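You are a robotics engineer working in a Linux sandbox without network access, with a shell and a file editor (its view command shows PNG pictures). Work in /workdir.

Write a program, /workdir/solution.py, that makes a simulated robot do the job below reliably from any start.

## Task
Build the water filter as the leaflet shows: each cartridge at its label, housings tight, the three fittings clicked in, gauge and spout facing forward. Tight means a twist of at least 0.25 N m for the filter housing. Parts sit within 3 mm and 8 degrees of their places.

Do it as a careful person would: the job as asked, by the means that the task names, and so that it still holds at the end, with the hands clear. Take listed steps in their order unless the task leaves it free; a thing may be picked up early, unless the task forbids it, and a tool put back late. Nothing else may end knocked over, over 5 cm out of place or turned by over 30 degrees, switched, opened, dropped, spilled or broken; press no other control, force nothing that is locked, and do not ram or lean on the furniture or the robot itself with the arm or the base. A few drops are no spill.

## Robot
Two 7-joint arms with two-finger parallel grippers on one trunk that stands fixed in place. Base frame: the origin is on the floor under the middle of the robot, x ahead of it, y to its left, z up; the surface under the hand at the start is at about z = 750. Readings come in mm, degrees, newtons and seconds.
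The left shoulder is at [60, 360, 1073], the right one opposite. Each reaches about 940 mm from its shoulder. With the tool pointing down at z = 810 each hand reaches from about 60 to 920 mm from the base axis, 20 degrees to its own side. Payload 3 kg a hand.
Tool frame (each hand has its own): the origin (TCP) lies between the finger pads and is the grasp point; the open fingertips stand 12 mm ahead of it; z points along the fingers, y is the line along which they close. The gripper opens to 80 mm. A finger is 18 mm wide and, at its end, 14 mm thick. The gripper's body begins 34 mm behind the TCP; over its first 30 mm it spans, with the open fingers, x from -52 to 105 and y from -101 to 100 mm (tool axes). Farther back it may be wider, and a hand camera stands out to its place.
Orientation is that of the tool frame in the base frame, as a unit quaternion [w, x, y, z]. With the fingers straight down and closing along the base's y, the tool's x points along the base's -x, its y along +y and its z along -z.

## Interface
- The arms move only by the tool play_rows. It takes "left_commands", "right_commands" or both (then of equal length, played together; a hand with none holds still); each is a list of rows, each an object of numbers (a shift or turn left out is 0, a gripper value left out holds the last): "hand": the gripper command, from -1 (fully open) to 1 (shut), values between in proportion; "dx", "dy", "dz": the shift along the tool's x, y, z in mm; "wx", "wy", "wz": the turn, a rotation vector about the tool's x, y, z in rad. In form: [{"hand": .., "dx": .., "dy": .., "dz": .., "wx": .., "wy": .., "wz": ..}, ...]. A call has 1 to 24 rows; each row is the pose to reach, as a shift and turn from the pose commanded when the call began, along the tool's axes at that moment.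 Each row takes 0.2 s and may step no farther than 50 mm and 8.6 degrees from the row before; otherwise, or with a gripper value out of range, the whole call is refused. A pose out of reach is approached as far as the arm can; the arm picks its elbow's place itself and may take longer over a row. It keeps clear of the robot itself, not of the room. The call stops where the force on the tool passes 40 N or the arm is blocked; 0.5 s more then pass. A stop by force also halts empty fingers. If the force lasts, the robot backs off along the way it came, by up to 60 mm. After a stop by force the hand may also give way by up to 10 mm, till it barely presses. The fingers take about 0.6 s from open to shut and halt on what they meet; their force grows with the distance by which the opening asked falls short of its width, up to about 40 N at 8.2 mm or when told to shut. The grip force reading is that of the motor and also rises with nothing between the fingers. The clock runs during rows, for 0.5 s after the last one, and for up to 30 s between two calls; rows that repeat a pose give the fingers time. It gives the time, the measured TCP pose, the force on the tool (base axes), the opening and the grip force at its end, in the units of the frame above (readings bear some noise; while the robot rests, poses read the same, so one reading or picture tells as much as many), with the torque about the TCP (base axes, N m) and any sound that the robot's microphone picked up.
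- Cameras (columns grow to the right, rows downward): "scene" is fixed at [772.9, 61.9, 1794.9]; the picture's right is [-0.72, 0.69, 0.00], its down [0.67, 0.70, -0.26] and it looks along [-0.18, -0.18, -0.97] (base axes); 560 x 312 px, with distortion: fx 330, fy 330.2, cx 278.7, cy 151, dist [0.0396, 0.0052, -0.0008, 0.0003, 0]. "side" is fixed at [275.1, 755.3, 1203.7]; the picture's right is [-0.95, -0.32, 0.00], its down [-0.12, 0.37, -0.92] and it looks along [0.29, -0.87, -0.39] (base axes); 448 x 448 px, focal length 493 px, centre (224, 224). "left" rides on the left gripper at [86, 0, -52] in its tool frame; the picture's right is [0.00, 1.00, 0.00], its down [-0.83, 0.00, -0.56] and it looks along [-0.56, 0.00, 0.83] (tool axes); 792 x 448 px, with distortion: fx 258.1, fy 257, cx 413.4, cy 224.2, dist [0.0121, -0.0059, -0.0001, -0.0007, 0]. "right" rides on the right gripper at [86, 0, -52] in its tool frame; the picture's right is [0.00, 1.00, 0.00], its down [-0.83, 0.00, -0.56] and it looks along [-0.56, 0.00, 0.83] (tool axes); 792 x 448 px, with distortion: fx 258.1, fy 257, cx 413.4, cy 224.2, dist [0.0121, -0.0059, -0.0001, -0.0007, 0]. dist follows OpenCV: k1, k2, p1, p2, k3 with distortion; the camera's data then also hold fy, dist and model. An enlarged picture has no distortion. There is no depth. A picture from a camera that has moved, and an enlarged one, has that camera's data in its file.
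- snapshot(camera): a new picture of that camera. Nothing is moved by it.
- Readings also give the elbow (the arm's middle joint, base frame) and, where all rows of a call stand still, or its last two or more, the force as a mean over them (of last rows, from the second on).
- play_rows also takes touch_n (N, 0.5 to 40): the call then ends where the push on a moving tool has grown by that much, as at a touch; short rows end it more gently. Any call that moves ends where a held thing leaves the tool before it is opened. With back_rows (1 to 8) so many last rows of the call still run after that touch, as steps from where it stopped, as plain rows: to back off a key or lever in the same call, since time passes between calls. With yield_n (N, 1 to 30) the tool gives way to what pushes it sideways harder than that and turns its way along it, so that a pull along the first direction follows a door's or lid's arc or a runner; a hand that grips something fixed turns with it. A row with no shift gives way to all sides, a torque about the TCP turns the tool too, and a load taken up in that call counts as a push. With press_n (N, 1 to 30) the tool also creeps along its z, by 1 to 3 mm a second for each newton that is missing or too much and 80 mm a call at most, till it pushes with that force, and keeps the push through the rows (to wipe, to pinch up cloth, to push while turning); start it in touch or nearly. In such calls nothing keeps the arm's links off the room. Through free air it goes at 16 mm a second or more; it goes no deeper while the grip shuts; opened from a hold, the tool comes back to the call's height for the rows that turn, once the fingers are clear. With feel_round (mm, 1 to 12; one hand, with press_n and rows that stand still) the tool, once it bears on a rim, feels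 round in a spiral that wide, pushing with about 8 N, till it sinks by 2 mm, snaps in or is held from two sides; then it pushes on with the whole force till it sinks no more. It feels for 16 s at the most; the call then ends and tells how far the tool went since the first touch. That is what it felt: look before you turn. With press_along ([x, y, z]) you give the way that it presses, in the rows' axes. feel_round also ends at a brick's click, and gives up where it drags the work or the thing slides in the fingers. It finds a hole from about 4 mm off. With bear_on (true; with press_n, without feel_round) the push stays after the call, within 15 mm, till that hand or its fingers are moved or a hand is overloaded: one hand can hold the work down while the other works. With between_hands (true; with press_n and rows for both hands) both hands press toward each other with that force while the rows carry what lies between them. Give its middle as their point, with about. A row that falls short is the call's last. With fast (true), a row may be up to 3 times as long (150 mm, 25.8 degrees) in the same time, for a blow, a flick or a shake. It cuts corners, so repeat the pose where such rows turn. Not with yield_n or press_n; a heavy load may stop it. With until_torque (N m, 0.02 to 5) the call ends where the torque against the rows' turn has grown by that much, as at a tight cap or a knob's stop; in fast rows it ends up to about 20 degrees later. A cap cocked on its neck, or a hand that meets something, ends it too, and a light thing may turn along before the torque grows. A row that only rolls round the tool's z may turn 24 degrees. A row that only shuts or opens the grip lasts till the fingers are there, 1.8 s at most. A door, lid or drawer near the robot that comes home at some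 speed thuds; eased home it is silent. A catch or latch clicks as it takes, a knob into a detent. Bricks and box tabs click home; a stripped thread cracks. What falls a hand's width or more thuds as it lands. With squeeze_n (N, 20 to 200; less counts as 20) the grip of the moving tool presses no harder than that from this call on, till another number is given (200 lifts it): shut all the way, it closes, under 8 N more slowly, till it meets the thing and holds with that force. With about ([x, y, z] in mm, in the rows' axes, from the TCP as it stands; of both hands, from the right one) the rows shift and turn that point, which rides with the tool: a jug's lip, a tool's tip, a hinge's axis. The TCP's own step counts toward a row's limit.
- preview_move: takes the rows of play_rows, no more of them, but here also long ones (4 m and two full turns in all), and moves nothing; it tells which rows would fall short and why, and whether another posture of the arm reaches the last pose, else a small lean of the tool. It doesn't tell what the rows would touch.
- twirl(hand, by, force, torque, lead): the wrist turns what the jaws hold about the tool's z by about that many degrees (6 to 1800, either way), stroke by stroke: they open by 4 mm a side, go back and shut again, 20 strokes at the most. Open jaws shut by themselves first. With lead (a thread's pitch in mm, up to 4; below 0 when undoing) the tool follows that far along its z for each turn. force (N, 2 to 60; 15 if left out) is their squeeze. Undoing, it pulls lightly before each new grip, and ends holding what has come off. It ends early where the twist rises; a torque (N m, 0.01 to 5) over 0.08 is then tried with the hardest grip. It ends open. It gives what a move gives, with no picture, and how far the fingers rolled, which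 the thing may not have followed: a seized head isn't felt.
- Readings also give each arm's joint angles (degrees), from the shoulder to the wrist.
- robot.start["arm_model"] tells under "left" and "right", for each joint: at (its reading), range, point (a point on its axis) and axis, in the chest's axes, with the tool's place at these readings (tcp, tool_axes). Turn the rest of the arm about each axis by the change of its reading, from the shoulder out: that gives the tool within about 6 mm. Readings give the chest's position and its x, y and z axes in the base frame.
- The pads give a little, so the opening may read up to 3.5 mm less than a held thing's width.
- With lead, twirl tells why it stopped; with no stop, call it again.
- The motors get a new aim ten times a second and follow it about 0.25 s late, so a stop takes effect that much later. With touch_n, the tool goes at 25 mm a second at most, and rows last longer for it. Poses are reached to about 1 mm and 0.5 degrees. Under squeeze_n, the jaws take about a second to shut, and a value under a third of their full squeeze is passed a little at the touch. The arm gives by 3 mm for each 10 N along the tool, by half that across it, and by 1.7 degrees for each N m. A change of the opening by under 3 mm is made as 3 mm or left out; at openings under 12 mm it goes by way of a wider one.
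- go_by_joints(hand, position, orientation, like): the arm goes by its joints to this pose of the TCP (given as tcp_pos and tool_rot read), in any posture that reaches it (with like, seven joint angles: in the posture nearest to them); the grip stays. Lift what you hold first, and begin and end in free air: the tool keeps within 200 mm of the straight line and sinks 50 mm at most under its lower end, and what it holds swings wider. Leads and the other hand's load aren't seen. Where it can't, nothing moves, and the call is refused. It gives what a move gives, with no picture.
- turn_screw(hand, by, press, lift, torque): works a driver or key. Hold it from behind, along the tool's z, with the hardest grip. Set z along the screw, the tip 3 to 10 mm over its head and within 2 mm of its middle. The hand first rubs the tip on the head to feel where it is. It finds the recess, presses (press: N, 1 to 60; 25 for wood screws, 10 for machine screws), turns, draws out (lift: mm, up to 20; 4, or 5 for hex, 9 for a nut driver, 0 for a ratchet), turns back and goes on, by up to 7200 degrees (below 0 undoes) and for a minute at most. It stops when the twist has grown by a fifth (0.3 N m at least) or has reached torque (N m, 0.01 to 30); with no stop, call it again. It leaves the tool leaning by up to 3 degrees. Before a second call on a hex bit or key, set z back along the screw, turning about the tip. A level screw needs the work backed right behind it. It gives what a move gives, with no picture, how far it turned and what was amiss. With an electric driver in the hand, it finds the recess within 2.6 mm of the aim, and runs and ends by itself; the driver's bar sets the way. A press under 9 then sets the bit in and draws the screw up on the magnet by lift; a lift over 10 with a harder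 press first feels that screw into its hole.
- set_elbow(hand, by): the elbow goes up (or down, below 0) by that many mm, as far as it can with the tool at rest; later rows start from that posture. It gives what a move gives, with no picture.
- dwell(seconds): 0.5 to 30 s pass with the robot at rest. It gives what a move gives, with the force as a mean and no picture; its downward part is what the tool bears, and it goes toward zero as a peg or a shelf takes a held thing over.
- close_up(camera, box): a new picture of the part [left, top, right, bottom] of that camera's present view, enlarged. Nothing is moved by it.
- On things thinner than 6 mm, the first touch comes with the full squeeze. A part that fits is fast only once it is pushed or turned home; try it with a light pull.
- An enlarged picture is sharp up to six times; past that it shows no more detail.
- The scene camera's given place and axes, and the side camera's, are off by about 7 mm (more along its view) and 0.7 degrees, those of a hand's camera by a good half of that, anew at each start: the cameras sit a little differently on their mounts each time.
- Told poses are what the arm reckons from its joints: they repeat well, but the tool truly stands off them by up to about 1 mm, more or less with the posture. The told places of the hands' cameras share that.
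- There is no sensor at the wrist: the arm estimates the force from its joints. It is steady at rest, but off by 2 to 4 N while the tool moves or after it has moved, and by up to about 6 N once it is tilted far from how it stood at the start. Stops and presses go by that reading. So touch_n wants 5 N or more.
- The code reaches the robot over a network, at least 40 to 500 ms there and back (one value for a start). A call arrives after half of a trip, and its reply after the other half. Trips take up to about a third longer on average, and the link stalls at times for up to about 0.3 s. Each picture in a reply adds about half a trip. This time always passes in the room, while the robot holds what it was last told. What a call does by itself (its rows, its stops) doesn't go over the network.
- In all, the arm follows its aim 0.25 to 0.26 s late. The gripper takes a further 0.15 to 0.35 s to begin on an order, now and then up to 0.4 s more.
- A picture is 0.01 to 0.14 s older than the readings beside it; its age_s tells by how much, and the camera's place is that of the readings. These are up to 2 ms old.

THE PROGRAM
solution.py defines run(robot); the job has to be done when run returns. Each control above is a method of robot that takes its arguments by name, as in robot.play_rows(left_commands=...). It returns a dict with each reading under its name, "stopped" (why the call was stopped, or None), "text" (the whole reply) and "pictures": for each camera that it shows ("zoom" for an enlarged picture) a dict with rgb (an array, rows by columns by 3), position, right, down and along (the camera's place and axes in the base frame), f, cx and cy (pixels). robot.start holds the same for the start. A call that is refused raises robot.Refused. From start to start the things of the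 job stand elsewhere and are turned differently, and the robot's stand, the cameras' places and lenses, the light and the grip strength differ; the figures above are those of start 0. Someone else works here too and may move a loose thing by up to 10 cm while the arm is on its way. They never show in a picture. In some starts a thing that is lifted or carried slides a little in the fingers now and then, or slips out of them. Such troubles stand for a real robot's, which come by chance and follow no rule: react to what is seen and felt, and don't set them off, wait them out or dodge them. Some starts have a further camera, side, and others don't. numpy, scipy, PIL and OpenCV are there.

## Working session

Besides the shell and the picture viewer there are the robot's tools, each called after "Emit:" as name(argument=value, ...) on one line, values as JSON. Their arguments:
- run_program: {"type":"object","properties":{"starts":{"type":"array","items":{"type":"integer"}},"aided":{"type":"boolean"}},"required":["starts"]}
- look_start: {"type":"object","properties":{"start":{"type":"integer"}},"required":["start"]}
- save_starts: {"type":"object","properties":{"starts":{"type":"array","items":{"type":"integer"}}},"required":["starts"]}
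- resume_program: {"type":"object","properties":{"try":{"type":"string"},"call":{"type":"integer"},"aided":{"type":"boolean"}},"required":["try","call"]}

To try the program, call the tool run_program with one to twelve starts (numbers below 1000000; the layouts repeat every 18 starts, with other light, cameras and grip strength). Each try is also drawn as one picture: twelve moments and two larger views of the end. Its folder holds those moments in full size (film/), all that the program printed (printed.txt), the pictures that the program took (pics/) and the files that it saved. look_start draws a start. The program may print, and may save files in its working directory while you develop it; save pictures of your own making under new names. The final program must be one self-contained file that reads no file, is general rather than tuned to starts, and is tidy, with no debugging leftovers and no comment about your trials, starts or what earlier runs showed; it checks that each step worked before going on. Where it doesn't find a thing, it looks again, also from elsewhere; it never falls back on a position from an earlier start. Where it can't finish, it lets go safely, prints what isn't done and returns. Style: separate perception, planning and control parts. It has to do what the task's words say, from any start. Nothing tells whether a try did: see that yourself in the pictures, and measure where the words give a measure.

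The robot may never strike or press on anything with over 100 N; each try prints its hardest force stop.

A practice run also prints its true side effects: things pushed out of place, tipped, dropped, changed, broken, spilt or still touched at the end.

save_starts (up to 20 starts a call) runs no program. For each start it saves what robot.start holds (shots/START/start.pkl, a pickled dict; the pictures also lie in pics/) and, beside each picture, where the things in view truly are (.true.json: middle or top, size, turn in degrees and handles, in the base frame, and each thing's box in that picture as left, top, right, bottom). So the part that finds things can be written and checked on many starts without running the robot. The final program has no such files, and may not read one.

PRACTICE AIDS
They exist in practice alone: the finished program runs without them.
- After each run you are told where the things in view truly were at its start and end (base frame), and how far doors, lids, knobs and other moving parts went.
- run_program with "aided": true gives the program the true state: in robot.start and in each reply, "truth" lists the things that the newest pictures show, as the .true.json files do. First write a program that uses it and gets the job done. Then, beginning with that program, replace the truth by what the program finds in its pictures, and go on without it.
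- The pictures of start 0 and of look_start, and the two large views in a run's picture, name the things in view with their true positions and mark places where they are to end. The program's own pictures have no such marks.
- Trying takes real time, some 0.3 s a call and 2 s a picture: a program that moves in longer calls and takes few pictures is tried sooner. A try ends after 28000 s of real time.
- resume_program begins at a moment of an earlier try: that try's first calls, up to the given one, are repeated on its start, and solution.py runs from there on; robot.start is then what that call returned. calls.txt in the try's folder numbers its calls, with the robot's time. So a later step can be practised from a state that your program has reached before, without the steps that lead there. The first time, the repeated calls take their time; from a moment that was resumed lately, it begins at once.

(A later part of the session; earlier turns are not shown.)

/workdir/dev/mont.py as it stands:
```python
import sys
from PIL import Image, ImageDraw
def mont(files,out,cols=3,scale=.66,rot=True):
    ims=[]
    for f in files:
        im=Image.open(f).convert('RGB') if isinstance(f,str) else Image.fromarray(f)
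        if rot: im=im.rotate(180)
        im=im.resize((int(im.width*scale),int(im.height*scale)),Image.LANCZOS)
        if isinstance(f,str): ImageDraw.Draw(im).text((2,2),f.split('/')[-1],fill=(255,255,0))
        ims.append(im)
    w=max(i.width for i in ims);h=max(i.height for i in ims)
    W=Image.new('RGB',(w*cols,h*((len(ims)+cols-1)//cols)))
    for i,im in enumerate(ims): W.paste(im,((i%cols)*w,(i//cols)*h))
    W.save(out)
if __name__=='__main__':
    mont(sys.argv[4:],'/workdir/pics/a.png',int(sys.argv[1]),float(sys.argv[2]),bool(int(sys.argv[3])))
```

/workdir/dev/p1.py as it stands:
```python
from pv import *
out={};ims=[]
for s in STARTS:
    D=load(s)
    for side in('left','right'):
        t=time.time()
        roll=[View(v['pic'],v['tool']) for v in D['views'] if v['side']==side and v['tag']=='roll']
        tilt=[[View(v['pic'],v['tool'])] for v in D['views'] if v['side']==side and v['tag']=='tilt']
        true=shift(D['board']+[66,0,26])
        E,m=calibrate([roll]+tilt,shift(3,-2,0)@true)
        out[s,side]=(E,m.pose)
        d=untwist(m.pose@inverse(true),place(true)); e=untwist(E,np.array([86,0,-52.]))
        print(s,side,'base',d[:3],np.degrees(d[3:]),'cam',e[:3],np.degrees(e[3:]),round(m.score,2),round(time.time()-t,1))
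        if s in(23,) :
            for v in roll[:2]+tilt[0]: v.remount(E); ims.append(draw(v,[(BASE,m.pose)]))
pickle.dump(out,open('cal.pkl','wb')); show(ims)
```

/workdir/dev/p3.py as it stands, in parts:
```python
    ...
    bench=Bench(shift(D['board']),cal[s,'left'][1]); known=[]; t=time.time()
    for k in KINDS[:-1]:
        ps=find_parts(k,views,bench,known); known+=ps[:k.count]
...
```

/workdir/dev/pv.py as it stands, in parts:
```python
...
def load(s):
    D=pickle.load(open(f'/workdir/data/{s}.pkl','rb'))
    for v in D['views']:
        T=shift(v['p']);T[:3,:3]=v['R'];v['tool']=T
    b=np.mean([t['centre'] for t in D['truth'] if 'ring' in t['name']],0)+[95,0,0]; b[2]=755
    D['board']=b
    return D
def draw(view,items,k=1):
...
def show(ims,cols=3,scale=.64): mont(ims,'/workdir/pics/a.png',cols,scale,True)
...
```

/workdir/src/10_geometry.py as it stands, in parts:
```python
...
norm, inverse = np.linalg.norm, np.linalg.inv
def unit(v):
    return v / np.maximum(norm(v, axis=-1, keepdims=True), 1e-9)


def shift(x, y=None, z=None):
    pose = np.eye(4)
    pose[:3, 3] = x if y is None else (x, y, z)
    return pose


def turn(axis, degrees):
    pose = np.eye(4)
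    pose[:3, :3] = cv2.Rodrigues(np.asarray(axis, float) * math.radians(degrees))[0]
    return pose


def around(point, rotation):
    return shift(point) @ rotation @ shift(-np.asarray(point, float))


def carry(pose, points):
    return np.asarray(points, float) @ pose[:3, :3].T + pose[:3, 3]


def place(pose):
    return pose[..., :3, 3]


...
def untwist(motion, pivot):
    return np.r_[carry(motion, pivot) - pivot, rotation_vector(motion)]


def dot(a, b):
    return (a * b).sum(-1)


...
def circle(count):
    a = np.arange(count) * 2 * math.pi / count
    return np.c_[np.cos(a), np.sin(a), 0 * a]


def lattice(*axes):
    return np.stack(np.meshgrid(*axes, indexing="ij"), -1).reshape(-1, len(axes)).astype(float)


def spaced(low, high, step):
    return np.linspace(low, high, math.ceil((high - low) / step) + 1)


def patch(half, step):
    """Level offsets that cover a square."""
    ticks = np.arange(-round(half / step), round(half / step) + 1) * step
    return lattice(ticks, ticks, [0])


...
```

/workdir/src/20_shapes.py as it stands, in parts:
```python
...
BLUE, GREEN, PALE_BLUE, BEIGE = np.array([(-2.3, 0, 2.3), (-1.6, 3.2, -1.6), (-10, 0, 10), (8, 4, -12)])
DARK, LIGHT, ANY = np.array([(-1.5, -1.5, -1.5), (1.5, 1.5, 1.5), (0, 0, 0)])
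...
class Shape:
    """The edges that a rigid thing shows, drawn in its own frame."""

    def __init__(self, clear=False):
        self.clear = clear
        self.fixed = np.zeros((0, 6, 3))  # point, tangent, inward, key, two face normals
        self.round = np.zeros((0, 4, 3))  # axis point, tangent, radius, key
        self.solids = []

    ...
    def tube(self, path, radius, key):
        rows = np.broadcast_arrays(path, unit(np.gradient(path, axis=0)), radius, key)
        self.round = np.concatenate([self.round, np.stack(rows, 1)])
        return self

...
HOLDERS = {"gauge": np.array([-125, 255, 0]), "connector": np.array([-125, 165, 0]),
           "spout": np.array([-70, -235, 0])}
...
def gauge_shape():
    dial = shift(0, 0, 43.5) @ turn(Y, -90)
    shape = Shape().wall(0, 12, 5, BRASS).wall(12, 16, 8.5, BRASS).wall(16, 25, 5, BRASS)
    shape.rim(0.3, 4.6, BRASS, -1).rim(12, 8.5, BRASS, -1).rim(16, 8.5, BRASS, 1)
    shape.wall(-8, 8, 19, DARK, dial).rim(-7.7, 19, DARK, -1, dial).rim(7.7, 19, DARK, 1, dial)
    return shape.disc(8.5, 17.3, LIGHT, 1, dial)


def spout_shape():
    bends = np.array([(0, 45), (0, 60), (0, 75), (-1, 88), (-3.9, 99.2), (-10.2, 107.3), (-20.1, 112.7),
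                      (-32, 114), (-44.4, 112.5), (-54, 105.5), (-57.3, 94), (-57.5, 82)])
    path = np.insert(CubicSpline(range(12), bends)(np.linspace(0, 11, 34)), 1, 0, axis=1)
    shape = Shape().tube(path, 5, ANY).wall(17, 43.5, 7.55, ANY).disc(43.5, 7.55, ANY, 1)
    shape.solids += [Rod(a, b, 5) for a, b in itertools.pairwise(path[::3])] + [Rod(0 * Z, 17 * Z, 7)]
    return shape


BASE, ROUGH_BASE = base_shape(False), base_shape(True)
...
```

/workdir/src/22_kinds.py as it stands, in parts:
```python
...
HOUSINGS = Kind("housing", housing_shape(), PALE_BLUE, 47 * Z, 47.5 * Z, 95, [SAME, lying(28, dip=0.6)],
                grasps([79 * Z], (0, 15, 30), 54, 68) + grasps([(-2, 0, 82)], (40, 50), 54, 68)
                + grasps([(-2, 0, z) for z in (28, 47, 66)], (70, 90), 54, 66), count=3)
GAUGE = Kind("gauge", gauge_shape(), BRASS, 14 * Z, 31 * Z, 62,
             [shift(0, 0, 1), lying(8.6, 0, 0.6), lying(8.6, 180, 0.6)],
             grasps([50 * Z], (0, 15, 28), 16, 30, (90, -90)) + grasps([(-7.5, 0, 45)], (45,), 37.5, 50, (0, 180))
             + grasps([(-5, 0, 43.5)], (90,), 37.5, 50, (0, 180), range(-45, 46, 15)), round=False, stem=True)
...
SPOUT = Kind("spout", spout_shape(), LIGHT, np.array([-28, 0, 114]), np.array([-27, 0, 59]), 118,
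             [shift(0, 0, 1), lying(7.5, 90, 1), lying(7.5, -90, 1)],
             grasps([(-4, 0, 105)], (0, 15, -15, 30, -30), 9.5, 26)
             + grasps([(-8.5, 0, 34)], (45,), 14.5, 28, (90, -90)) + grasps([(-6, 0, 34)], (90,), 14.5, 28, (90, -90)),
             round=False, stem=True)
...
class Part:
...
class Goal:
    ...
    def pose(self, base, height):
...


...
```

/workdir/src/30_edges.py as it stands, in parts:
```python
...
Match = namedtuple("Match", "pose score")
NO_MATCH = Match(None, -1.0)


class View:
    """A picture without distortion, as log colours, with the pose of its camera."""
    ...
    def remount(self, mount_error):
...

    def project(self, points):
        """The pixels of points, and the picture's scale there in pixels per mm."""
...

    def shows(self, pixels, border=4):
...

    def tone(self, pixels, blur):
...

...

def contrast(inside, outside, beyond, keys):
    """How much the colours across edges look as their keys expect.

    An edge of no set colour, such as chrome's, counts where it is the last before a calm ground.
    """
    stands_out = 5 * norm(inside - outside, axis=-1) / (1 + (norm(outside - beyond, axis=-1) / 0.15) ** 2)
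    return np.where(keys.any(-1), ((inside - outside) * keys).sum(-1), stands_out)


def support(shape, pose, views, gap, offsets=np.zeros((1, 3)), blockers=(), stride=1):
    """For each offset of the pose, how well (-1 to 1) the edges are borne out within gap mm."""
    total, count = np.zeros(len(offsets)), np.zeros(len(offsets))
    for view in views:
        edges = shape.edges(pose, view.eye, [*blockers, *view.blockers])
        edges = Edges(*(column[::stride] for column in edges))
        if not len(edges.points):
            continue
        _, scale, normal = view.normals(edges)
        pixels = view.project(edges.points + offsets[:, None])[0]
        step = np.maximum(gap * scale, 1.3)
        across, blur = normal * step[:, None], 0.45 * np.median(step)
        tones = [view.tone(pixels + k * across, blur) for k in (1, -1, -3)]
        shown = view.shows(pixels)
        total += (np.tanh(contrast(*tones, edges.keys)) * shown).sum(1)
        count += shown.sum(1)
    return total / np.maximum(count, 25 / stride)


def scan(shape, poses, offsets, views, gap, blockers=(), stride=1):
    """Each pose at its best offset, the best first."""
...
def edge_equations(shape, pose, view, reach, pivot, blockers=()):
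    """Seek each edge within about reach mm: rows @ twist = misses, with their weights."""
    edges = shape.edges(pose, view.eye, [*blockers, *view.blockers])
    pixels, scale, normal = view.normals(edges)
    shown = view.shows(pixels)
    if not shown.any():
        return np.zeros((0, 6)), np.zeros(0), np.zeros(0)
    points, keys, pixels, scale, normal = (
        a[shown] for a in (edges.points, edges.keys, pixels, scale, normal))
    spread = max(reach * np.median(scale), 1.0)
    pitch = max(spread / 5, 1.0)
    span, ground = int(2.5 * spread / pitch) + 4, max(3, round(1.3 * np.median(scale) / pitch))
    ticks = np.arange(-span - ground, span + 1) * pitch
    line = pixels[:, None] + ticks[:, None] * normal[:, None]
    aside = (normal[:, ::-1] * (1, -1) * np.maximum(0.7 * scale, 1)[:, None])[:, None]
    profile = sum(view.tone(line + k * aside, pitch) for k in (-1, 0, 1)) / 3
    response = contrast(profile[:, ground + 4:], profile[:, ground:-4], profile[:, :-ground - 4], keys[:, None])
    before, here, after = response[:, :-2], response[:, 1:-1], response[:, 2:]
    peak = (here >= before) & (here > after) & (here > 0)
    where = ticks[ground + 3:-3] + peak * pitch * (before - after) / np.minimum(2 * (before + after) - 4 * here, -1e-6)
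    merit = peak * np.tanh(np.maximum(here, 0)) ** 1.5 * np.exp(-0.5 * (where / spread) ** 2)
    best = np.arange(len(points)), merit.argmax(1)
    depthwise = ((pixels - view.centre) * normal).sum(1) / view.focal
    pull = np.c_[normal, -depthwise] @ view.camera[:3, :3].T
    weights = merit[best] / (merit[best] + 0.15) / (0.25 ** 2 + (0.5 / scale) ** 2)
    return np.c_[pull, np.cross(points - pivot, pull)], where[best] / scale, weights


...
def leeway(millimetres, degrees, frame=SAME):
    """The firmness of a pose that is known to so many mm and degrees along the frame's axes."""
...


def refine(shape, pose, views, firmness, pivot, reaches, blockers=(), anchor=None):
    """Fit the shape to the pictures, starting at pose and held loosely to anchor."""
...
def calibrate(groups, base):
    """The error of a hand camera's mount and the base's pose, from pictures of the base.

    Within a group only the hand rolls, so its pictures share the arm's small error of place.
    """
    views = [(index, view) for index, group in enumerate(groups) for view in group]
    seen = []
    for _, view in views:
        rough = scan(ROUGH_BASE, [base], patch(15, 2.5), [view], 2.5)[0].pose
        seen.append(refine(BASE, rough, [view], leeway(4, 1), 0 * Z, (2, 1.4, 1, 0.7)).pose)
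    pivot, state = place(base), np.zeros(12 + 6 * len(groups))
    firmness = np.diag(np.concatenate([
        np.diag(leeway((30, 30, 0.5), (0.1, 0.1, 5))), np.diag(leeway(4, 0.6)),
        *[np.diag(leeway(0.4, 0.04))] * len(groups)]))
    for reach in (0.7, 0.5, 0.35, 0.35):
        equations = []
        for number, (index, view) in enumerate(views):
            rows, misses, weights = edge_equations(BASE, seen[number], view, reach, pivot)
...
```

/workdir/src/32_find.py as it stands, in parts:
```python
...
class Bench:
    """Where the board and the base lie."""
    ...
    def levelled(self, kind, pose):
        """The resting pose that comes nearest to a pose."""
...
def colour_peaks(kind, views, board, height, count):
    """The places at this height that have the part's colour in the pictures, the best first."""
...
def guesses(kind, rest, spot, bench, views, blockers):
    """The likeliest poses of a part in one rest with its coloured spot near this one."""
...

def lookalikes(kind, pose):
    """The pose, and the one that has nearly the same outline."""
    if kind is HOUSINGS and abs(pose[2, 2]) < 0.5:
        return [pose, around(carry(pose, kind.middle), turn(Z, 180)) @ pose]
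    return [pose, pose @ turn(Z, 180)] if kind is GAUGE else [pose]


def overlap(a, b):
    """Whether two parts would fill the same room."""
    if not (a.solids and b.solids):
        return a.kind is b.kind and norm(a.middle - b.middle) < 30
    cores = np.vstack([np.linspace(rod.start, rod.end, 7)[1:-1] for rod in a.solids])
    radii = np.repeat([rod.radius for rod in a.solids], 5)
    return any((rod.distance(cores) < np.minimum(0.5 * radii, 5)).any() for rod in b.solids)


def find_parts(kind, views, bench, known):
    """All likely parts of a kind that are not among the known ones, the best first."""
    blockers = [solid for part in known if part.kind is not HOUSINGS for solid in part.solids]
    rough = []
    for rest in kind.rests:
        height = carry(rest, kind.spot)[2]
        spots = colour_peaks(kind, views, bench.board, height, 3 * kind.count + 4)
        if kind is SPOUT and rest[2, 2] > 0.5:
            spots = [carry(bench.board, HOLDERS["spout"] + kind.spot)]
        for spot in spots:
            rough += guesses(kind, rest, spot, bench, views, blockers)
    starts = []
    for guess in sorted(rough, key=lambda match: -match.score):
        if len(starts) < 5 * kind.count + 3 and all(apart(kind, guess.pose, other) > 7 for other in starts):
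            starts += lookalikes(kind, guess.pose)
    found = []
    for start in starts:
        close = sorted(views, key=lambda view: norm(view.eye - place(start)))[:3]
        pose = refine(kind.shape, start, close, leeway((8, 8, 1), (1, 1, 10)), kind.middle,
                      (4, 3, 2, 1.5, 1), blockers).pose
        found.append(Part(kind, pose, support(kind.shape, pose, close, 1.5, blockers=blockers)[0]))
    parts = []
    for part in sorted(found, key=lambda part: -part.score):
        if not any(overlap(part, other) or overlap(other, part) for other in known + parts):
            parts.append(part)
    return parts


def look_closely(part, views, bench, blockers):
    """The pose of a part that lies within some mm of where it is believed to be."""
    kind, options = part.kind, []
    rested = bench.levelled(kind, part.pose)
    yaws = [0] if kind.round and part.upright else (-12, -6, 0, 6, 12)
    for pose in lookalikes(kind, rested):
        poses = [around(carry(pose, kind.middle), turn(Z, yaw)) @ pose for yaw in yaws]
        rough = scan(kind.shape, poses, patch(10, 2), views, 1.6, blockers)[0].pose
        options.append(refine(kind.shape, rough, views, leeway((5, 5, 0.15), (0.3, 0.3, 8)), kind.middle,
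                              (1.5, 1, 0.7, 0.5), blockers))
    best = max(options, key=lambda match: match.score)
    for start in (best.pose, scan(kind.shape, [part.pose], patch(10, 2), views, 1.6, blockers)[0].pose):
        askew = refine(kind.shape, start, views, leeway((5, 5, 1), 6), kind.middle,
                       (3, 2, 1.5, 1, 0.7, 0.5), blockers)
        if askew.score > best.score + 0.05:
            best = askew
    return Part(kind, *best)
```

View /workdir/pics/a.png

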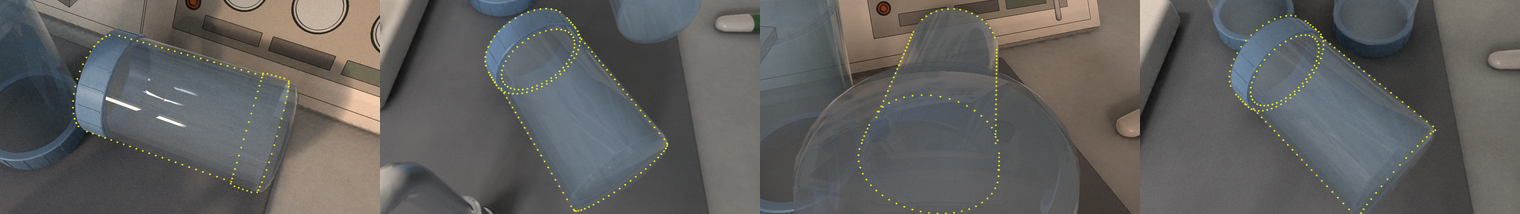

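```bash
cd /workdir/dev && cat > q3.py <<'E'
from pv import *
cal=pickle.load(open('cal.pkl','rb')); ims=[]
for s,side in((23,'left'),(21,'right')):
    D=load(s); E,B=cal[s,side]; true=shift(D['board']+[66,0,26])
    for v in [v for v in D['views'] if v['side']==side and v['tag'] in('roll','tilt')]:
        V=View(v['pic'],v['tool']); r=scan(ROUGH_BASE,[true],patch(15,2.5),[V],2.5)[0]; m=refine(BASE,r.pose,[V],leeway(4,1),0*Z,(2,1.4,1,.7))
        im=draw(V,[(BASE,m.pose)])
        V.remount(E); print(s,v['tag'],round(r.score,2),round(m.score,2),untwist(m.pose@inverse(true),place(true))*[1,1,1,57,57,57],round(support(BASE,B,[V],.8)[0],2))
        if s==23: ims.append(im)
show(ims[:4],2,.9)
E
python q3.py
```

```text
23 roll 0.85 0.82 [-1.   -9.91 -6.32 -0.2  -0.17  0.28] 0.47
23 roll 0.52 0.33 [ 6.94 -6.28 -0.75 -0.58  1.16  0.13] 0.36
23 roll 0.72 0.39 [ 4.27  1.13 -1.19  1.21  1.06  0.96] 0.43
23 tilt 0.67 0.63 [10.8  -9.07 -2.43 -0.47 -0.16 -0.15] 0.38
23 tilt 0.59 0.33 [ 5.28 -8.21  1.65 -0.42  0.68  0.31] 0.36
21 roll 0.72 0.57 [ 0.65  3.36  3.21 -1.41  0.71 -0.9 ] 0.42
21 roll 0.54 0.45 [0.61 3.06 1.62 1.66 0.07 0.51] 0.59
21 roll 0.8 0.63 [ 1.25 -1.57  4.09  0.66  0.2  -0.39] 0.48
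21 tilt 0.51 0.44 [-0.39  3.75  0.96  0.95 -0.24 -0.03] 0.48
21 tilt 0.64 0.55 [-1.34  1.26  5.3   1.2  -0.53 -0.09] 0.55
```

View /workdir/pics/a.png

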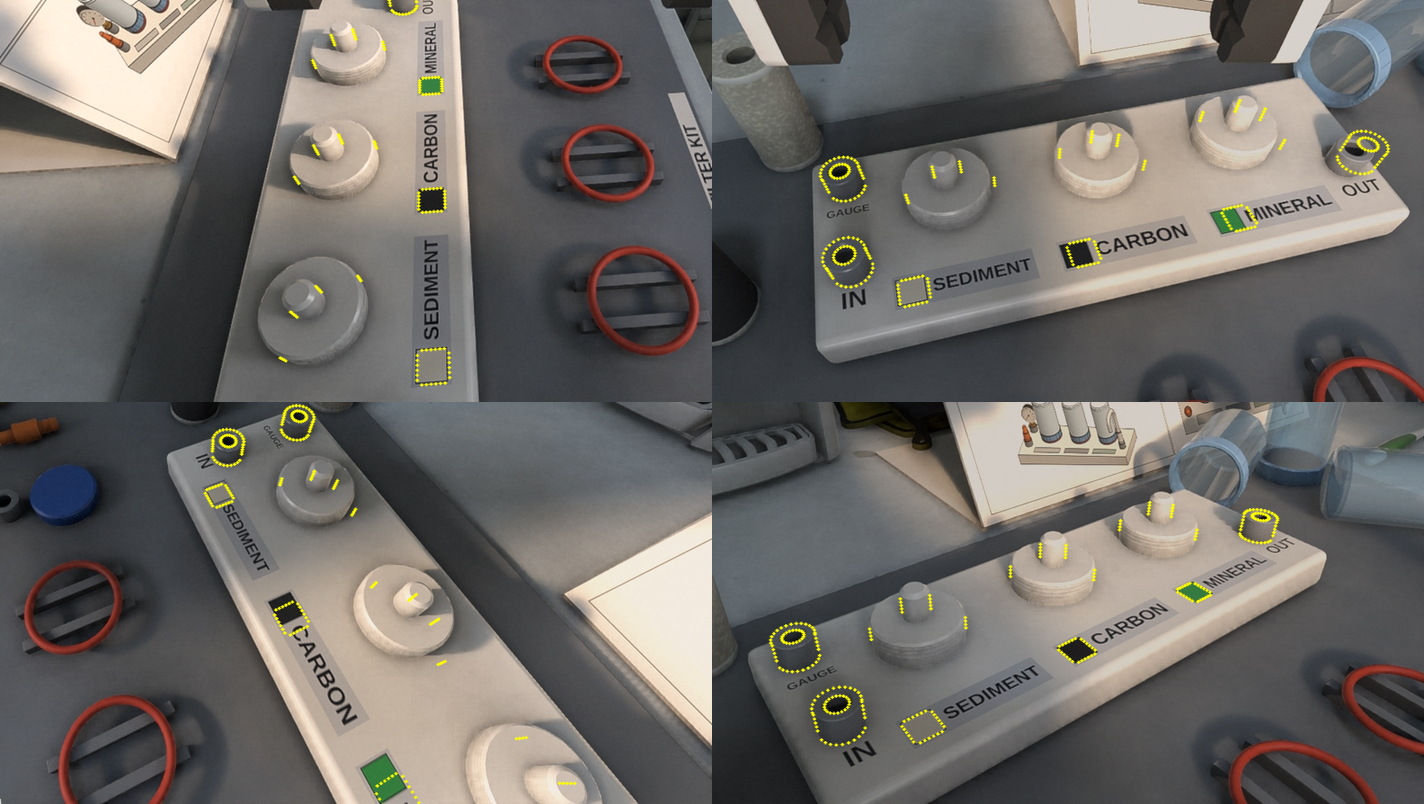

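```bash
cd /workdir && python - <<'E'
p='src/30_edges.py'; s=open(p).read()
a=s.index('def contrast'); b=s.index('def support')
s=s[:a]+'''def contrast(shape, inside, outside, beyond, keys):
    """How much the colours across edges look as their keys expect.

    Chrome is full of edges, so its outline is the last one before a calm ground.
    """
    stands_out = 5 * norm(inside - outside, axis=-1)
    if shape.chrome:
        stands_out /= 1 + (norm(outside - beyond, axis=-1) / 0.15) ** 2
    return np.where(keys.any(-1), dot(inside - outside, keys), stands_out)


'''+s[b:]
s=s.replace("contrast(*tones","contrast(shape, *tones").replace('''    response = contrast(profile[:, ground + 4:], profile[:, ground:-4], profile[:, :-ground - 4], keys[:, None])''','''    response = contrast(shape, profile[:, ground + 4:], profile[:, ground:-4], profile[:, :-ground - 4], keys[:, None])''')
s=s.replace('''        rough = scan(ROUGH_BASE, [base], patch(15, 2.5), [view], 2.5)[0].pose
''','''        rough = base
        for reach, step in ((18, 3), (3, 1.5)):
            rough = scan(ROUGH_BASE, [rough], lattice(*[spaced(-reach, reach, step)] * 3), [view], step, stride=2)[0].pose
''')
s=s.replace("leeway(4, 1), 0 * Z, (2, 1.4, 1, 0.7)","leeway(4, 1), 0 * Z, (2, 2, 1.4, 1, 0.7)")
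open(p,'w').write(s)
p='src/20_shapes.py'; s=open(p).read()
s=s.replace('''    def __init__(self, clear=False):
        self.clear = clear''','''    def __init__(self, clear=False, chrome=False):
        self.clear, self.chrome = clear, chrome''').replace("shape = Shape().tube(path, 5, ANY)","shape = Shape(chrome=True).tube(path, 5, ANY)")
open(p,'w').write(s)
p='src/32_find.py'; s=open(p).read()
s=s.replace('''def lookalikes(kind, pose):
    """The pose, and the one that has nearly the same outline."""
    if kind is HOUSINGS and abs(pose[2, 2]) < 0.5:
        return [pose, around(carry(pose, kind.middle), turn(Z, 180)) @ pose]
    return [pose, pose @ turn(Z, 180)] if kind is GAUGE else [pose]
''','''def collar_first(pose, views):
    """A housing's pose, turned end for end if its far end is the bluer one."""
    hoop, lead = circle(36), 0
    for view in views:
        near = hoop[dot(hoop, unit(carry(inverse(pose), view.eye) * (1, 1, 0))) > 0.3]
        bands = view.project(carry(pose, [27.5 * near + z * Z for z in (3, 6, 9, 18, 22, 92, 89, 86, 77, 73)]))[0]
        if view.shows(bands).all():
            blueness = np.median(view.tone(bands, 1) @ PALE_BLUE, axis=1).reshape(2, 5)
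            steps = blueness[:, :3].max(1) - blueness[:, 3:].mean(1)
            lead += (steps[0] - steps[1]) * norm(unit(carry(inverse(pose), view.eye) - HOUSINGS.middle)[:2]) ** 2
    return pose if lead >= 0 else pose @ around(HOUSINGS.middle, turn(X, 180))


def settle(kind, pose, views, firmness, reaches, blockers):
    """Fit a part to the pictures, minding the poses that have nearly the same outline."""
    def fitted(start):
        return refine(kind.shape, start, views, firmness, kind.middle, reaches, blockers)

    best = fitted(pose)
    if kind is HOUSINGS and abs(pose[2, 2]) < 0.5:
        return fitted(collar_first(best.pose, views))
    return max(best, fitted(pose @ turn(Z, 180)), key=lambda match: match.score) if kind is GAUGE else best
''')
s=s.replace("            starts += lookalikes(kind, guess.pose)","            starts.append(guess.pose)")
s=s.replace('''        pose = refine(kind.shape, start, close, leeway((8, 8, 1), (1, 1, 10)), kind.middle,
                      (4, 3, 2, 1.5, 1), blockers).pose
''','''        pose = settle(kind, start, close, leeway((8, 8, 1), (1, 1, 10)), (4, 3, 2, 1.5, 1), blockers).pose
''')
a=s.index('def look_closely')
s=s[:a]+'''def look_closely(part, views, bench, blockers):
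    """The pose of a loose part that lies within some mm of where it is believed to be."""
    kind, rested = part.kind, bench.levelled(part.kind, part.pose)
    yaws = [0] if kind.round and part.upright else (0, -6, 6, -12, 12)
    poses = [around(carry(rested, kind.middle), turn(Z, yaw)) @ rested for yaw in yaws]
    rough = scan(kind.shape, poses, patch(10, 2), views, 1.6, blockers)[0].pose
    best = settle(kind, rough, views, leeway((5, 5, 0.15), (0.3, 0.3, 8)), (2, 1.5, 1, 0.7, 0.5), blockers)
    for start in (best.pose, scan(kind.shape, [part.pose], patch(10, 2), views, 1.6, blockers)[0].pose):
        askew = refine(kind.shape, start, views, leeway((5, 5, 1), 6), kind.middle,
                       (3, 2, 1.5, 1, 0.7, 0.5), blockers)
        if askew.score > best.score + 0.07:
            best = askew
    return Part(kind, *best)


'''
open(p,'w').write(s)
E
cd dev; python p1.py | cut -c1-150 && python p3.py | grep -o -E 'hous[^;]*' && python p5.py housing gauge | grep -E '^(housing|gauge|conn|sedi)'
```

```text
18 left base [ 0.72 -1.22  0.15] [-0.18  0.01  0.15] cam [ 0.18 -0.07  0.02] [-0.07  0.04 -0.12] 0.7 1.1
18 right base [ 1.15 -0.2  -0.01] [-0.17 -0.   -0.2 ] cam [ 5.13  6.22 -3.43] [ 0.17 -0.03 -0.09] 0.72 0.6
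20 left base [ 1.81 -1.04 -0.01] [-0.11  0.03  0.01] cam [ 2.35  0.18 -2.49] [ 0.16 -0.02  0.13] 0.68 0.6
20 right base [ 1.18 -1.46  0.07] [-0.14 -0.01 -0.16] cam [ 1.93  0.28 -0.31] [-0.1   0.17  0.06] 0.71 0.7
21 left base [-0.02 -1.44  0.  ] [-0.06  0.01 -0.07] cam [-0.23  0.9  -4.33] [-0.02  0.29  0.03] 0.72 0.8
21 right base [0.15 0.31 0.29] [-0.02  0.01 -0.24] cam [-5.15 -0.22  6.18] [ 0.18  0.3  -0.12] 0.72 0.8
22 left base [0.02 0.06 0.25] [ 0.03 -0.03  0.1 ] cam [-1.99 -5.56  3.26] [-0.16 -0.55  0.25] 0.7 0.8
22 right base [1.1  0.76 0.17] [-0.05 -0.   -0.08] cam [ 4.29 -1.86  7.41] [0.44 0.04 0.13] 0.76 0.7
23 left base [ 1.5  -1.4  -0.25] [ 0.    0.01 -0.13] cam [ 8.78 -0.74 -8.11] [-0.4   0.38  0.03] 0.68 0.8
23 right base [ 0.48 -0.41  0.16] [ 0.03  0.01 -0.3 ] cam [-0.55 -0.85 -1.07] [-0.05  0.34  0.21] 0.7 0.9
25 left base [0.77 0.81 0.07] [-0.14  0.1   0.24] cam [-1.82 -0.33  1.31] [-0.01  0.29  0.04] 0.69 0.9
25 right base [ 1.81 -1.1   0.17] [ 0.    0.01 -0.36] cam [-5.06 -3.54  1.32] [-0.15 -0.04 -0.15] 0.71 0.8
28 left base [ 2.06 -0.5   0.  ] [0.07 0.08 0.22] cam [-5.57  2.74  4.88] [ 0.1   0.13 -0.3 ] 0.67 0.7
28 right base [-0.55 -0.83 -0.  ] [-0.05  0.04 -0.06] cam [-2.08 -0.66  1.06] [-0.11 -0.16  0.27] 0.71 0.8
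33 left base [-1.28 -1.04  0.14] [-0.06 -0.09 -0.27] cam [ 6.49  1.61 -5.01] [-0.21  0.31  0.09] 0.69 0.6
33 right base [2.23 0.11 0.11] [-0.01 -0.05 -0.26] cam [ 1.16  0.26 -4.52] [0.22 0.12 0.36] 0.73 0.6
hous 0.63/7mm/h-86v-90 0.56/1mm/h-131v-133 0.53/2mm/h81v81 |
hous 0.61/2mm/h-144v-145 0.60/1mm 0.58/4mm/h-169v-169 |
hous 0.69/2mm/h-85v-87 0.63/2mm/h21v21 0.53/3mm |
hous 0.54/2mm 0.50/1mm/h-26v-27 0.50/2mm |
hous 0.70/2mm/h-63v-65 0.55/1mm 0.46/1mm/h39v41 | 0.14
hous 0.70/3mm/h-47v-47 0.64/1mm 0.61/1mm | 0.12
hous 0.57/2mm 0.55/1mm 0.48/1mm/h-134v-133 | 0.20
hous 0.60/7mm/h-1v180 0.58/3mm 0.48/3mm/h-163v-163 |
sediment | 18:0.74(-1.4,0.4,-0.5) 0° | 20:0.68(-0.5,-0.7,-0.2) -0° | 21:0.80(-1.6,0.7,0.3) 1° | 22:0.76(-1.3,-0.1,0.4) 0° | 23:0.74(-1.1,-0.2,0.3) 0° | 25:0.75(-1.7,-0.9,-0.0) 0° | 28:0.73(-1.0,-0.5,0.6) 1° | 33:0.67(-0.9,0.1,0.3) -1°
connector | 18:0.88(-1.0,-0.5,-0.0) -0° ax-80 | 20:0.61(-0.9,0.1,0.3) -0° ax98 | 21:0.83(-0.8,0.0,0.1) 0° ax-80 | 22:0.87(-0.7,-0.5,-0.1) -0° ax80 | 23:0.85(-0.8,0.6,0.4) 0° ax80 | 25:0.85(-1.3,-0.6,0.1) 0° ax-80 | 28:0.81(-0.6,-0.9,0.3) -0° ax81
gauge | 18:0.71(-0.3,-0.0,0.0) -0° | 20:0.62(-1.0,0.1,-0.2) 1° | 21:0.63(-0.6,-0.1,-0.2) 1° | 22:0.60(-0.6,-0.2,-0.1) 0° | 23:0.68(-1.3,0.7,0.3) -1° | 25:0.00(35.2,-285.2,23.9) -91° | 28:0.77(-0.3,-0.6,0.1) -1° | 33:0.58(-1.5,-0.2,0.1) -0°
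housing | 18:0.53(-1.3,-0.1,-0.4) 1° ax-0 | 18:0.53(-1.4,0.8,0.6) 1° ax-175 | 18:0.52(-1.6,1.8,0.2) 1° ax-0 | 20:0.72(-1.2,0.3,0.8) 1° | 20:0.47(2.4,1.5,-0.8) -1° ax1 | 20:0.50(-2.3,-0.1,-0.2) 2° ax-0 | 21:0.68(-0.5,0.6,0.6) 0° | 21:0.44(-0.8,0.2,-0.1) 0° ax-0 | 21:0.66(-0.8,0.5,0.1) 2° ax-0 | 22:0.76(-0.3,0.1,0.7) 1° | 22:0.49(-0.3,-0.2,0.0) 1° ax1 | 22:0.53(-0.9,0.2,0.6) 1° | 23:0.63(-1.0,-0.3,-0.7) 1° ax-0 | 23:0.64(-1.0,-0.1,0.7) 1° | 23:0.64(-0.0,0.1,0.1) 1° ax-1 | 25:0.76(-1.3,0.2,0.8) 0° | 25:0.72(-1.0,0.3,0.7) 0° | 25:0.56(-1.7,-0.2,0.7) 3° ax0 | 28:0.73(-0.9,0.0,0.9) 0° | 28:0.72(-0.9,0.0,1.1) 0° | 28:0.45(-2.2,-0.8,0.0) 2° ax-0 | 33:0.52(-1.3,-0.0,-0.3) 0° ax0 | 33:0.59(-3.7,0.6,1.4) 0° ax-1 | 33:0.69(-1.6,0.1,0.6) 1°
```

View /workdir/pics/a.png

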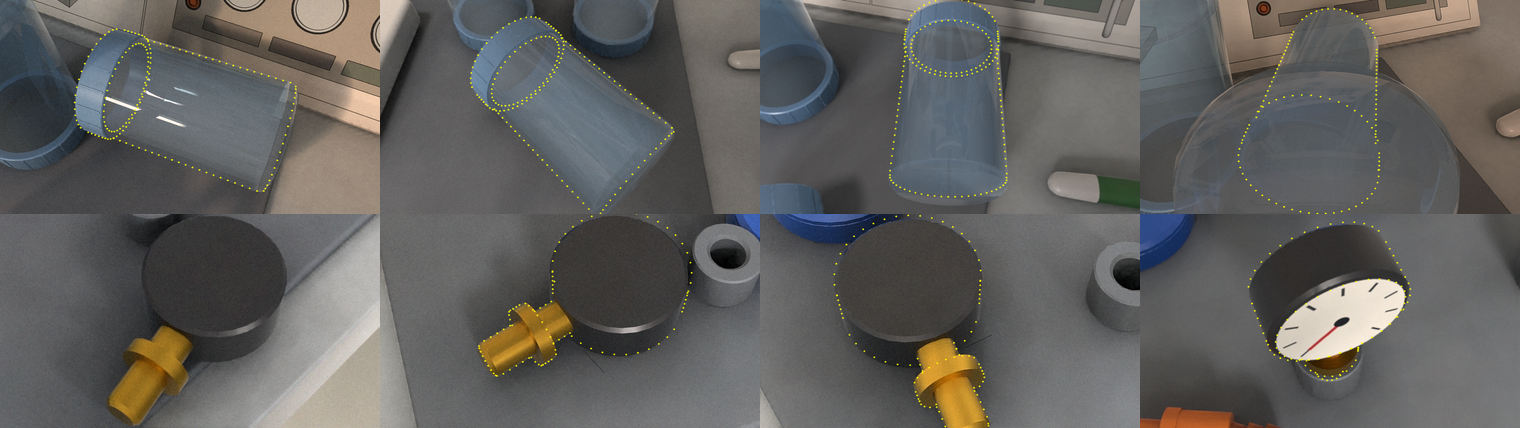

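```bash
cd /workdir && sed -i 's/rim(-7.7, 19, DARK, -1, dial).rim(7.7, 19, DARK, 1, dial)/rim(-7, 18.9, DARK, -1, dial).rim(7, 18.9, DARK, 1, dial)/' src/20_shapes.py && cd dev && cat > q4.py <<'E'
from pv import *
cal=pickle.load(open('cal.pkl','rb')); ims=[]; C=pickle.load(open('close.pkl','rb')); S=pickle.load(open('survey.pkl','rb'))
D=load(25); views=[View(v['pic'],v['tool'],cal[25,v['side']][0]) for v in D['views'] if v['tag']=='survey']
bench=Bench(shift(D['board']),cal[25,'left'][1])
print([p-D['board'] for p in colour_peaks(GAUGE,views,bench.board,8,7)])
ps=find_parts(GAUGE,views,bench,[]); print([(p.middle-D['board'],round(p.score,2)) for p in ps])
ims.append(draw(views[1],[(GAUGE.shape,p.pose) for p in ps]))
for s,n,v,p in C:
    if n=='housing' and abs(p[2,2])<.5:
        V=View(v['pic'],v['tool'],cal[s,v['side']][0]); hoop=circle(36)
        near = hoop[dot(hoop, unit(carry(inverse(p), V.eye) * (1, 1, 0))) > 0.3]
        bands = V.project(carry(p, [27.5 * near + z * Z for z in (3, 6, 9, 18, 22, 92, 89, 86, 77, 73)]))[0]
        print(s,V.shows(bands).all(),np.median(V.tone(bands,1)@PALE_BLUE,axis=1))
        if s==18: ims.append(draw(V,[(HOUSINGS.shape,p)]))
show(ims,2,.8)
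E
python q4.py
```

```text
[array([-94., 140.,   8.]), array([-166.,  296.,    8.]), array([-118.,  -92.,    8.]), array([-78., -20.,   8.]), array([-82.,  64.,   8.]), array([-118.,    8.,    8.]), array([-74., -68.,   8.])]
[(array([-115.11,    0.39,   31.71]), np.float64(0.63)), (array([-162.13,  274.05,    9.19]), np.float64(0.53)), (array([-105.56,  143.4 ,    9.36]), np.float64(0.33))]
18 True [2.99 2.97 2.95 1.41 1.83 0.87 1.14 1.46 1.37 1.4 ]
18 True [3.12 3.12 3.11 1.28 1.93 1.07 1.44 1.78 1.66 1.79]
18 True [3.32 3.11 3.19 1.26 1.83 0.71 1.04 1.51 1.66 1.65]
20 True [2.89 3.05 3.1  3.06 1.13 1.96 1.92 1.96 1.99 1.85]
20 True [3.69 3.53 3.57 1.29 1.33 1.81 1.85 1.89 1.82 1.82]
21 True [ 2.76  2.81  2.65  0.9   1.14 -0.02  0.38  0.58  0.71  0.81]
21 True [2.84 3.01 3.07 1.25 1.15 0.76 1.19 1.27 1.29 1.31]
22 True [ 1.34  1.41  1.42  0.47  0.3  -1.78 -0.59 -0.52 -0.31 -0.29]
23 True [ 2.3   2.28  2.22  1.12  0.98 -0.22  0.52  0.82  0.91  0.86]
23 True [ 2.5   2.54  2.6   0.72  0.75 -0.05  0.84  1.    1.    1.07]
25 False [3.53 3.51 3.5  1.71 1.71 0.53 1.26 1.56 1.61 1.66]
28 False [3.26 3.22 3.2  1.13 1.07 1.16 1.59 1.67 1.57 1.58]
33 True [3.18 3.22 3.21 1.31 1.15 2.05 2.13 2.   2.   1.93]
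33 True [3.46 3.42 3.47 1.27 1.5  2.41 2.3  2.33 2.28 2.31]
```

View /workdir/pics/a.png

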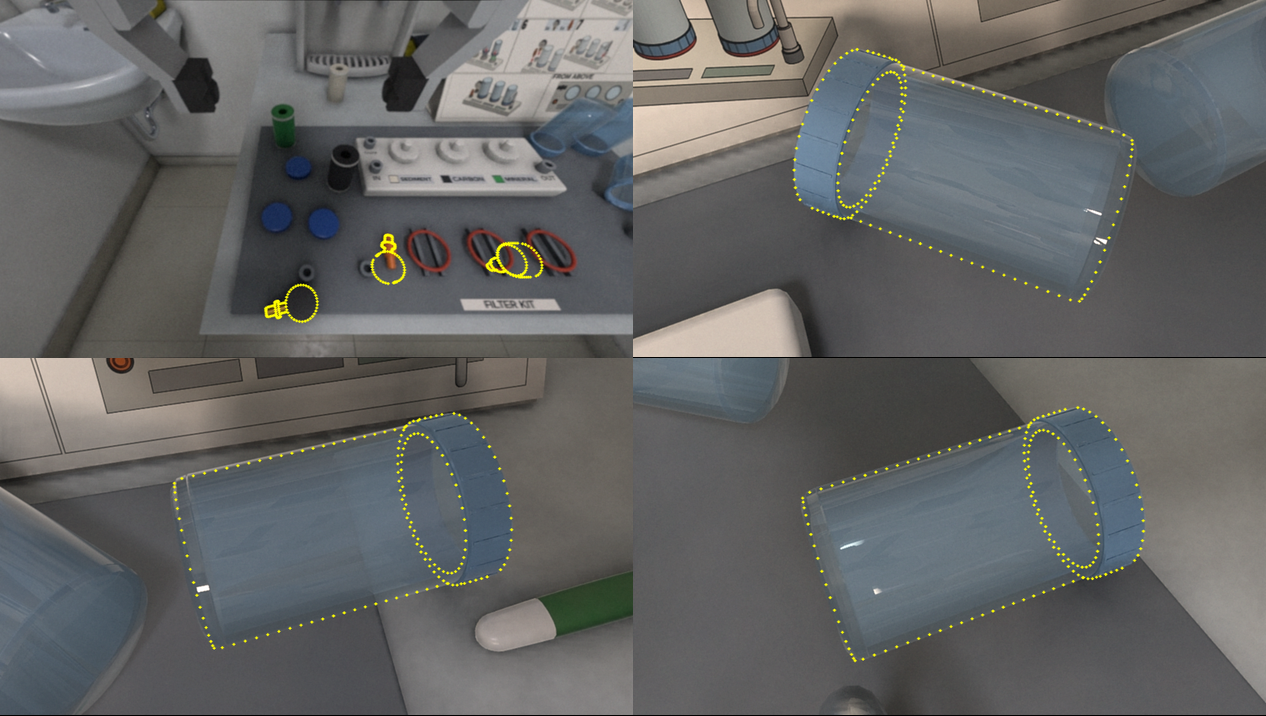

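```bash
cd /workdir && grep -rhoE "(the force on the tool|the torque grew|the held thing|felt|sank|feel)[^']{0,260}" runs/*/printed.txt | sed -E 's/-?[0-9]+(\.[0-9]+)?/N/g' | sort | uniq -c | sort -rn | head -12; head -c 600 runs/012_start3/calls.txt; grep -n "snap" runs/01[12]*/printed.txt | cut -c1-330 | head -5
python - <<'E'
p='src/32_find.py'; s=open(p).read()
a=s.index('        bands = view.project'); b=s.index('    return pose if lead')
s=s[:a]+'''        bands = view.project(carry(pose, [27.5 * near + z * Z for z in (2, 6, 10, 93, 89, 85)]))[0]
        if view.shows(bands).mean() > 0.8:
            blueness = np.median(view.tone(bands, 1) @ PALE_BLUE, axis=1)
            side_on = norm(unit(carry(inverse(pose), view.eye) - HOUSINGS.middle)[:2])
            lead += (blueness[:3].max() - blueness[3:].max()) * side_on ** 4
'''+s[b:]
s=s.replace("        return a.kind is b.kind and norm(a.middle - b.middle) < 30","        return norm(a.middle - b.middle) < 30")
s=s.replace('''        height = carry(rest, kind.spot)[2]
        spots = colour_peaks(kind, views, bench.board, height, 3 * kind.count + 4)
        if kind is SPOUT and rest[2, 2] > 0.5:
            spots = [carry(bench.board, HOLDERS["spout"] + kind.spot)]
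        for spot in spots:
            rough += guesses(kind, rest, spot, bench, views, blockers)
''','''        if kind.stem and rest[2, 2] > 0.5:
            for holder in HOLDERS.values():
                poses = [bench.board @ shift(holder) @ turn(Z, yaw) @ rest for yaw in range(0, 360, 10)]
                rough += scan(kind.shape, poses, patch(2, 2), views, 2.2, blockers)[:2]
        elif kind is not SPOUT or max(guess.score for guess in rough) < LIKELY:
            for spot in colour_peaks(kind, views, bench.board, carry(rest, kind.spot)[2], 3 * kind.count + 4):
                rough += guesses(kind, rest, spot, bench, views, blockers)
''')
open(p,'w').write(s)
p='src/30_edges.py'; s=open(p).read()
s=s.replace("NO_MATCH = Match(None, -1.0)\n","LIKELY = 0.3  # the least score of a thing that is really there\n")
open(p,'w').write(s)
E
cd dev; sed -i 's/for k in KINDS\[:-1\]/for k in KINDS/' p3.py; python p3.py | grep -v board | sed -E 's/mm//g'
```

```text
     23 the force on the tool changed by as much as was asked; the commanded pose now lies on the row
      2 the torque grew by the amount asked
      1 the held thing left the tool; the commanded pose is now the measured one [ N N  N]
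1 3.3 s play_rows
2 4.6 s play_rows
3 5.7 s play_rows
4 7.4 s play_rows
5 8.9 s play_rows
6 11.3 s play_rows
7 13.5 s play_rows
8 14.6 s play_rows
9 15.1 s close_up
10 16.4 s play_rows
11 21.5 s play_rows
12 24.0 s play_rows
13 26.6 s play_rows
14 29.0 s play_rows
15 29.5 s close_up
16 31.2 s play_rows
17 32.7 s play_rows
18 35.4 s play_rows
19 37.2 s play_rows
20 38.8 s play_rows
21 41.9 s play_rows
22 43.8 s play_rows
23 45.1 s play_rows
24 46.2 s play_rows
25 47.9 s play_rows
26 49.4 s play_rows
27 51.3 s play_rows
28 53.0 s play_rows
29 54.1 s play_rows
30 54.6 s close_up
31 55.9 s play_roruns/012_start13/printed.txt:11:push30 l t 25.5 [677.2 205.  832.4] F [-6.7, 3.8, 26.8] M [0.16, 0.32, 0.16] w 15.6 g 34.7 ['heard: snap']
runs/012_start13/printed.txt:29:push20 r t 55.0 [620.3 -75.3 887.3] F [5.6, -0.3, 11.6] M [-0.16, 0.18, -0.04] w 9.3 g 35.3 ['heard: snap']
runs/012_start3/printed.txt:11:push30 l t 29.0 [677.2 205.6 831.9] F [-7.9, 5.1, 27.8] M [-0.02, 0.18, 0.02] w 15.5 g 36.2 ['heard: snap']
runs/012_start3/printed.txt:29:push20 r t 65.9 [620.9 -75.1 886.5] F [4.7, 0.5, 20.2] M [-0.34, 0.24, 0.16] w 9.2 g 36.3 ['heard: snap']
   ring 0.71/2 0.69/2 0.69/3 | 0.13;   cap 0.82/2 0.80/2 0.80/1 | 0.11;   conn 0.70/2 | 0.33;   mine 0.68/2 |;   hous 0.63/7/h-86v-90 0.56/1/h-131v-133 0.53/2/h81v81 |;   gaug 0.50/2 | 0.28;   carb 0.79/1 | 0.22;   sedi 0.50/1 | 0.16;   spou 0.66/1 | 0.44; t 12.0 ['s', 'c', 'm']
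   ring 0.68/2 0.68/2 0.67/1 | 0.12;   cap 0.82/2 0.81/2 0.81/2 | 0.12;   conn 0.57/1 |;   mine 0.66/1 |;   hous 0.61/2/h-144v-145 0.60/1 0.58/4/h-169v-169 |;   gaug 0.70/1 |;   carb 0.70/1 | 0.29;   sedi 0.44/1 | 0.25;   spou 0.62/3 | 0.29; t 11.6 ['s', 'c', 'm']
   ring 0.74/2 0.73/2 0.72/3 | 0.13;   cap 0.86/2 0.85/2 0.83/1 | 0.10;   conn 0.71/1 |;   mine 0.73/1 |;   hous 0.69/2/h-85v-87 0.63/2/h21v21 0.53/3 |;   gaug 0.73/2 |;   carb 0.83/1 | 0.30;   sedi 0.55/2 | 0.12;   spou 0.63/2 | 0.33; t 12.0 ['s', 'c', 'm']
   ring 0.75/1 0.75/1 0.74/2 | 0.13;   cap 0.84/1 0.84/1 0.81/1 | 0.10;   conn 0.72/1 | 0.34;   mine 0.74/1 | 0.16;   hous 0.54/2 0.50/1/h-26v-27 0.50/2 |;   gaug 0.59/3 |;   carb 0.79/1 |;   sedi 0.46/1 | 0.16;   spou 0.64/1 | 0.43; t 12.1 ['s', 'c', 'm']
   ring 0.76/1 0.74/1 0.73/2 | 0.13;   cap 0.83/1 0.82/2 0.81/2 | 0.12;   conn 0.72/2 | 0.34;   mine 0.71/2 | 0.16;   hous 0.70/2/h-63v-65 0.55/1 0.46/1/h39v41 | 0.11;   gaug 0.66/1 |;   carb 0.76/1 | 0.30;   sedi 0.52/2 | 0.22;   spou 0.64/1 | 0.45; t 12.7 ['s', 'c', 'm']
   ring 0.67/1 0.66/1 0.66/1 | 0.12;   cap 0.79/1 0.77/0 0.67/1 | 0.11;   conn 0.66/2 |;   mine 0.67/2 |;   hous 0.70/3/h-47v-47 0.64/1 0.61/1 |;   gaug 0.53/2 |;   carb 0.75/1 |;   sedi 0.48/3 | 0.18;   spou 0.64/1 | 0.37; t 12.4 ['s', 'c', 'm']
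   ring 0.70/1 0.70/1 0.60/1 | 0.12;   cap 0.85/2 0.79/1 0.63/1 | 0.12;   conn 0.71/2 | 0.36;   mine 0.70/3 |;   hous 0.57/2 0.55/1 0.48/1/h-134v-133 | 0.20;   gaug 0.62/2 |;   carb 0.74/1 | 0.27;   sedi 0.50/1 | 0.33;   spou 0.65/2 | 0.49; t 12.2 ['s', 'c', 'm']
   ring 0.74/3 0.73/3 0.50/1 | 0.13;   cap 0.85/2 0.85/2 0.84/2 | 0.12;   conn 0.62/6 |;   mine 0.72/1 | 0.15;   hous 0.60/7/h18v-163 0.58/3 0.54/1/h180v180 |;   gaug 0.53/3 | 0.27;   carb 0.80/2 |;   sedi 0.55/2 | 0.35;   spou 0.54/3 | 0.46; t 12.0 ['s', 'c', 'm']
```

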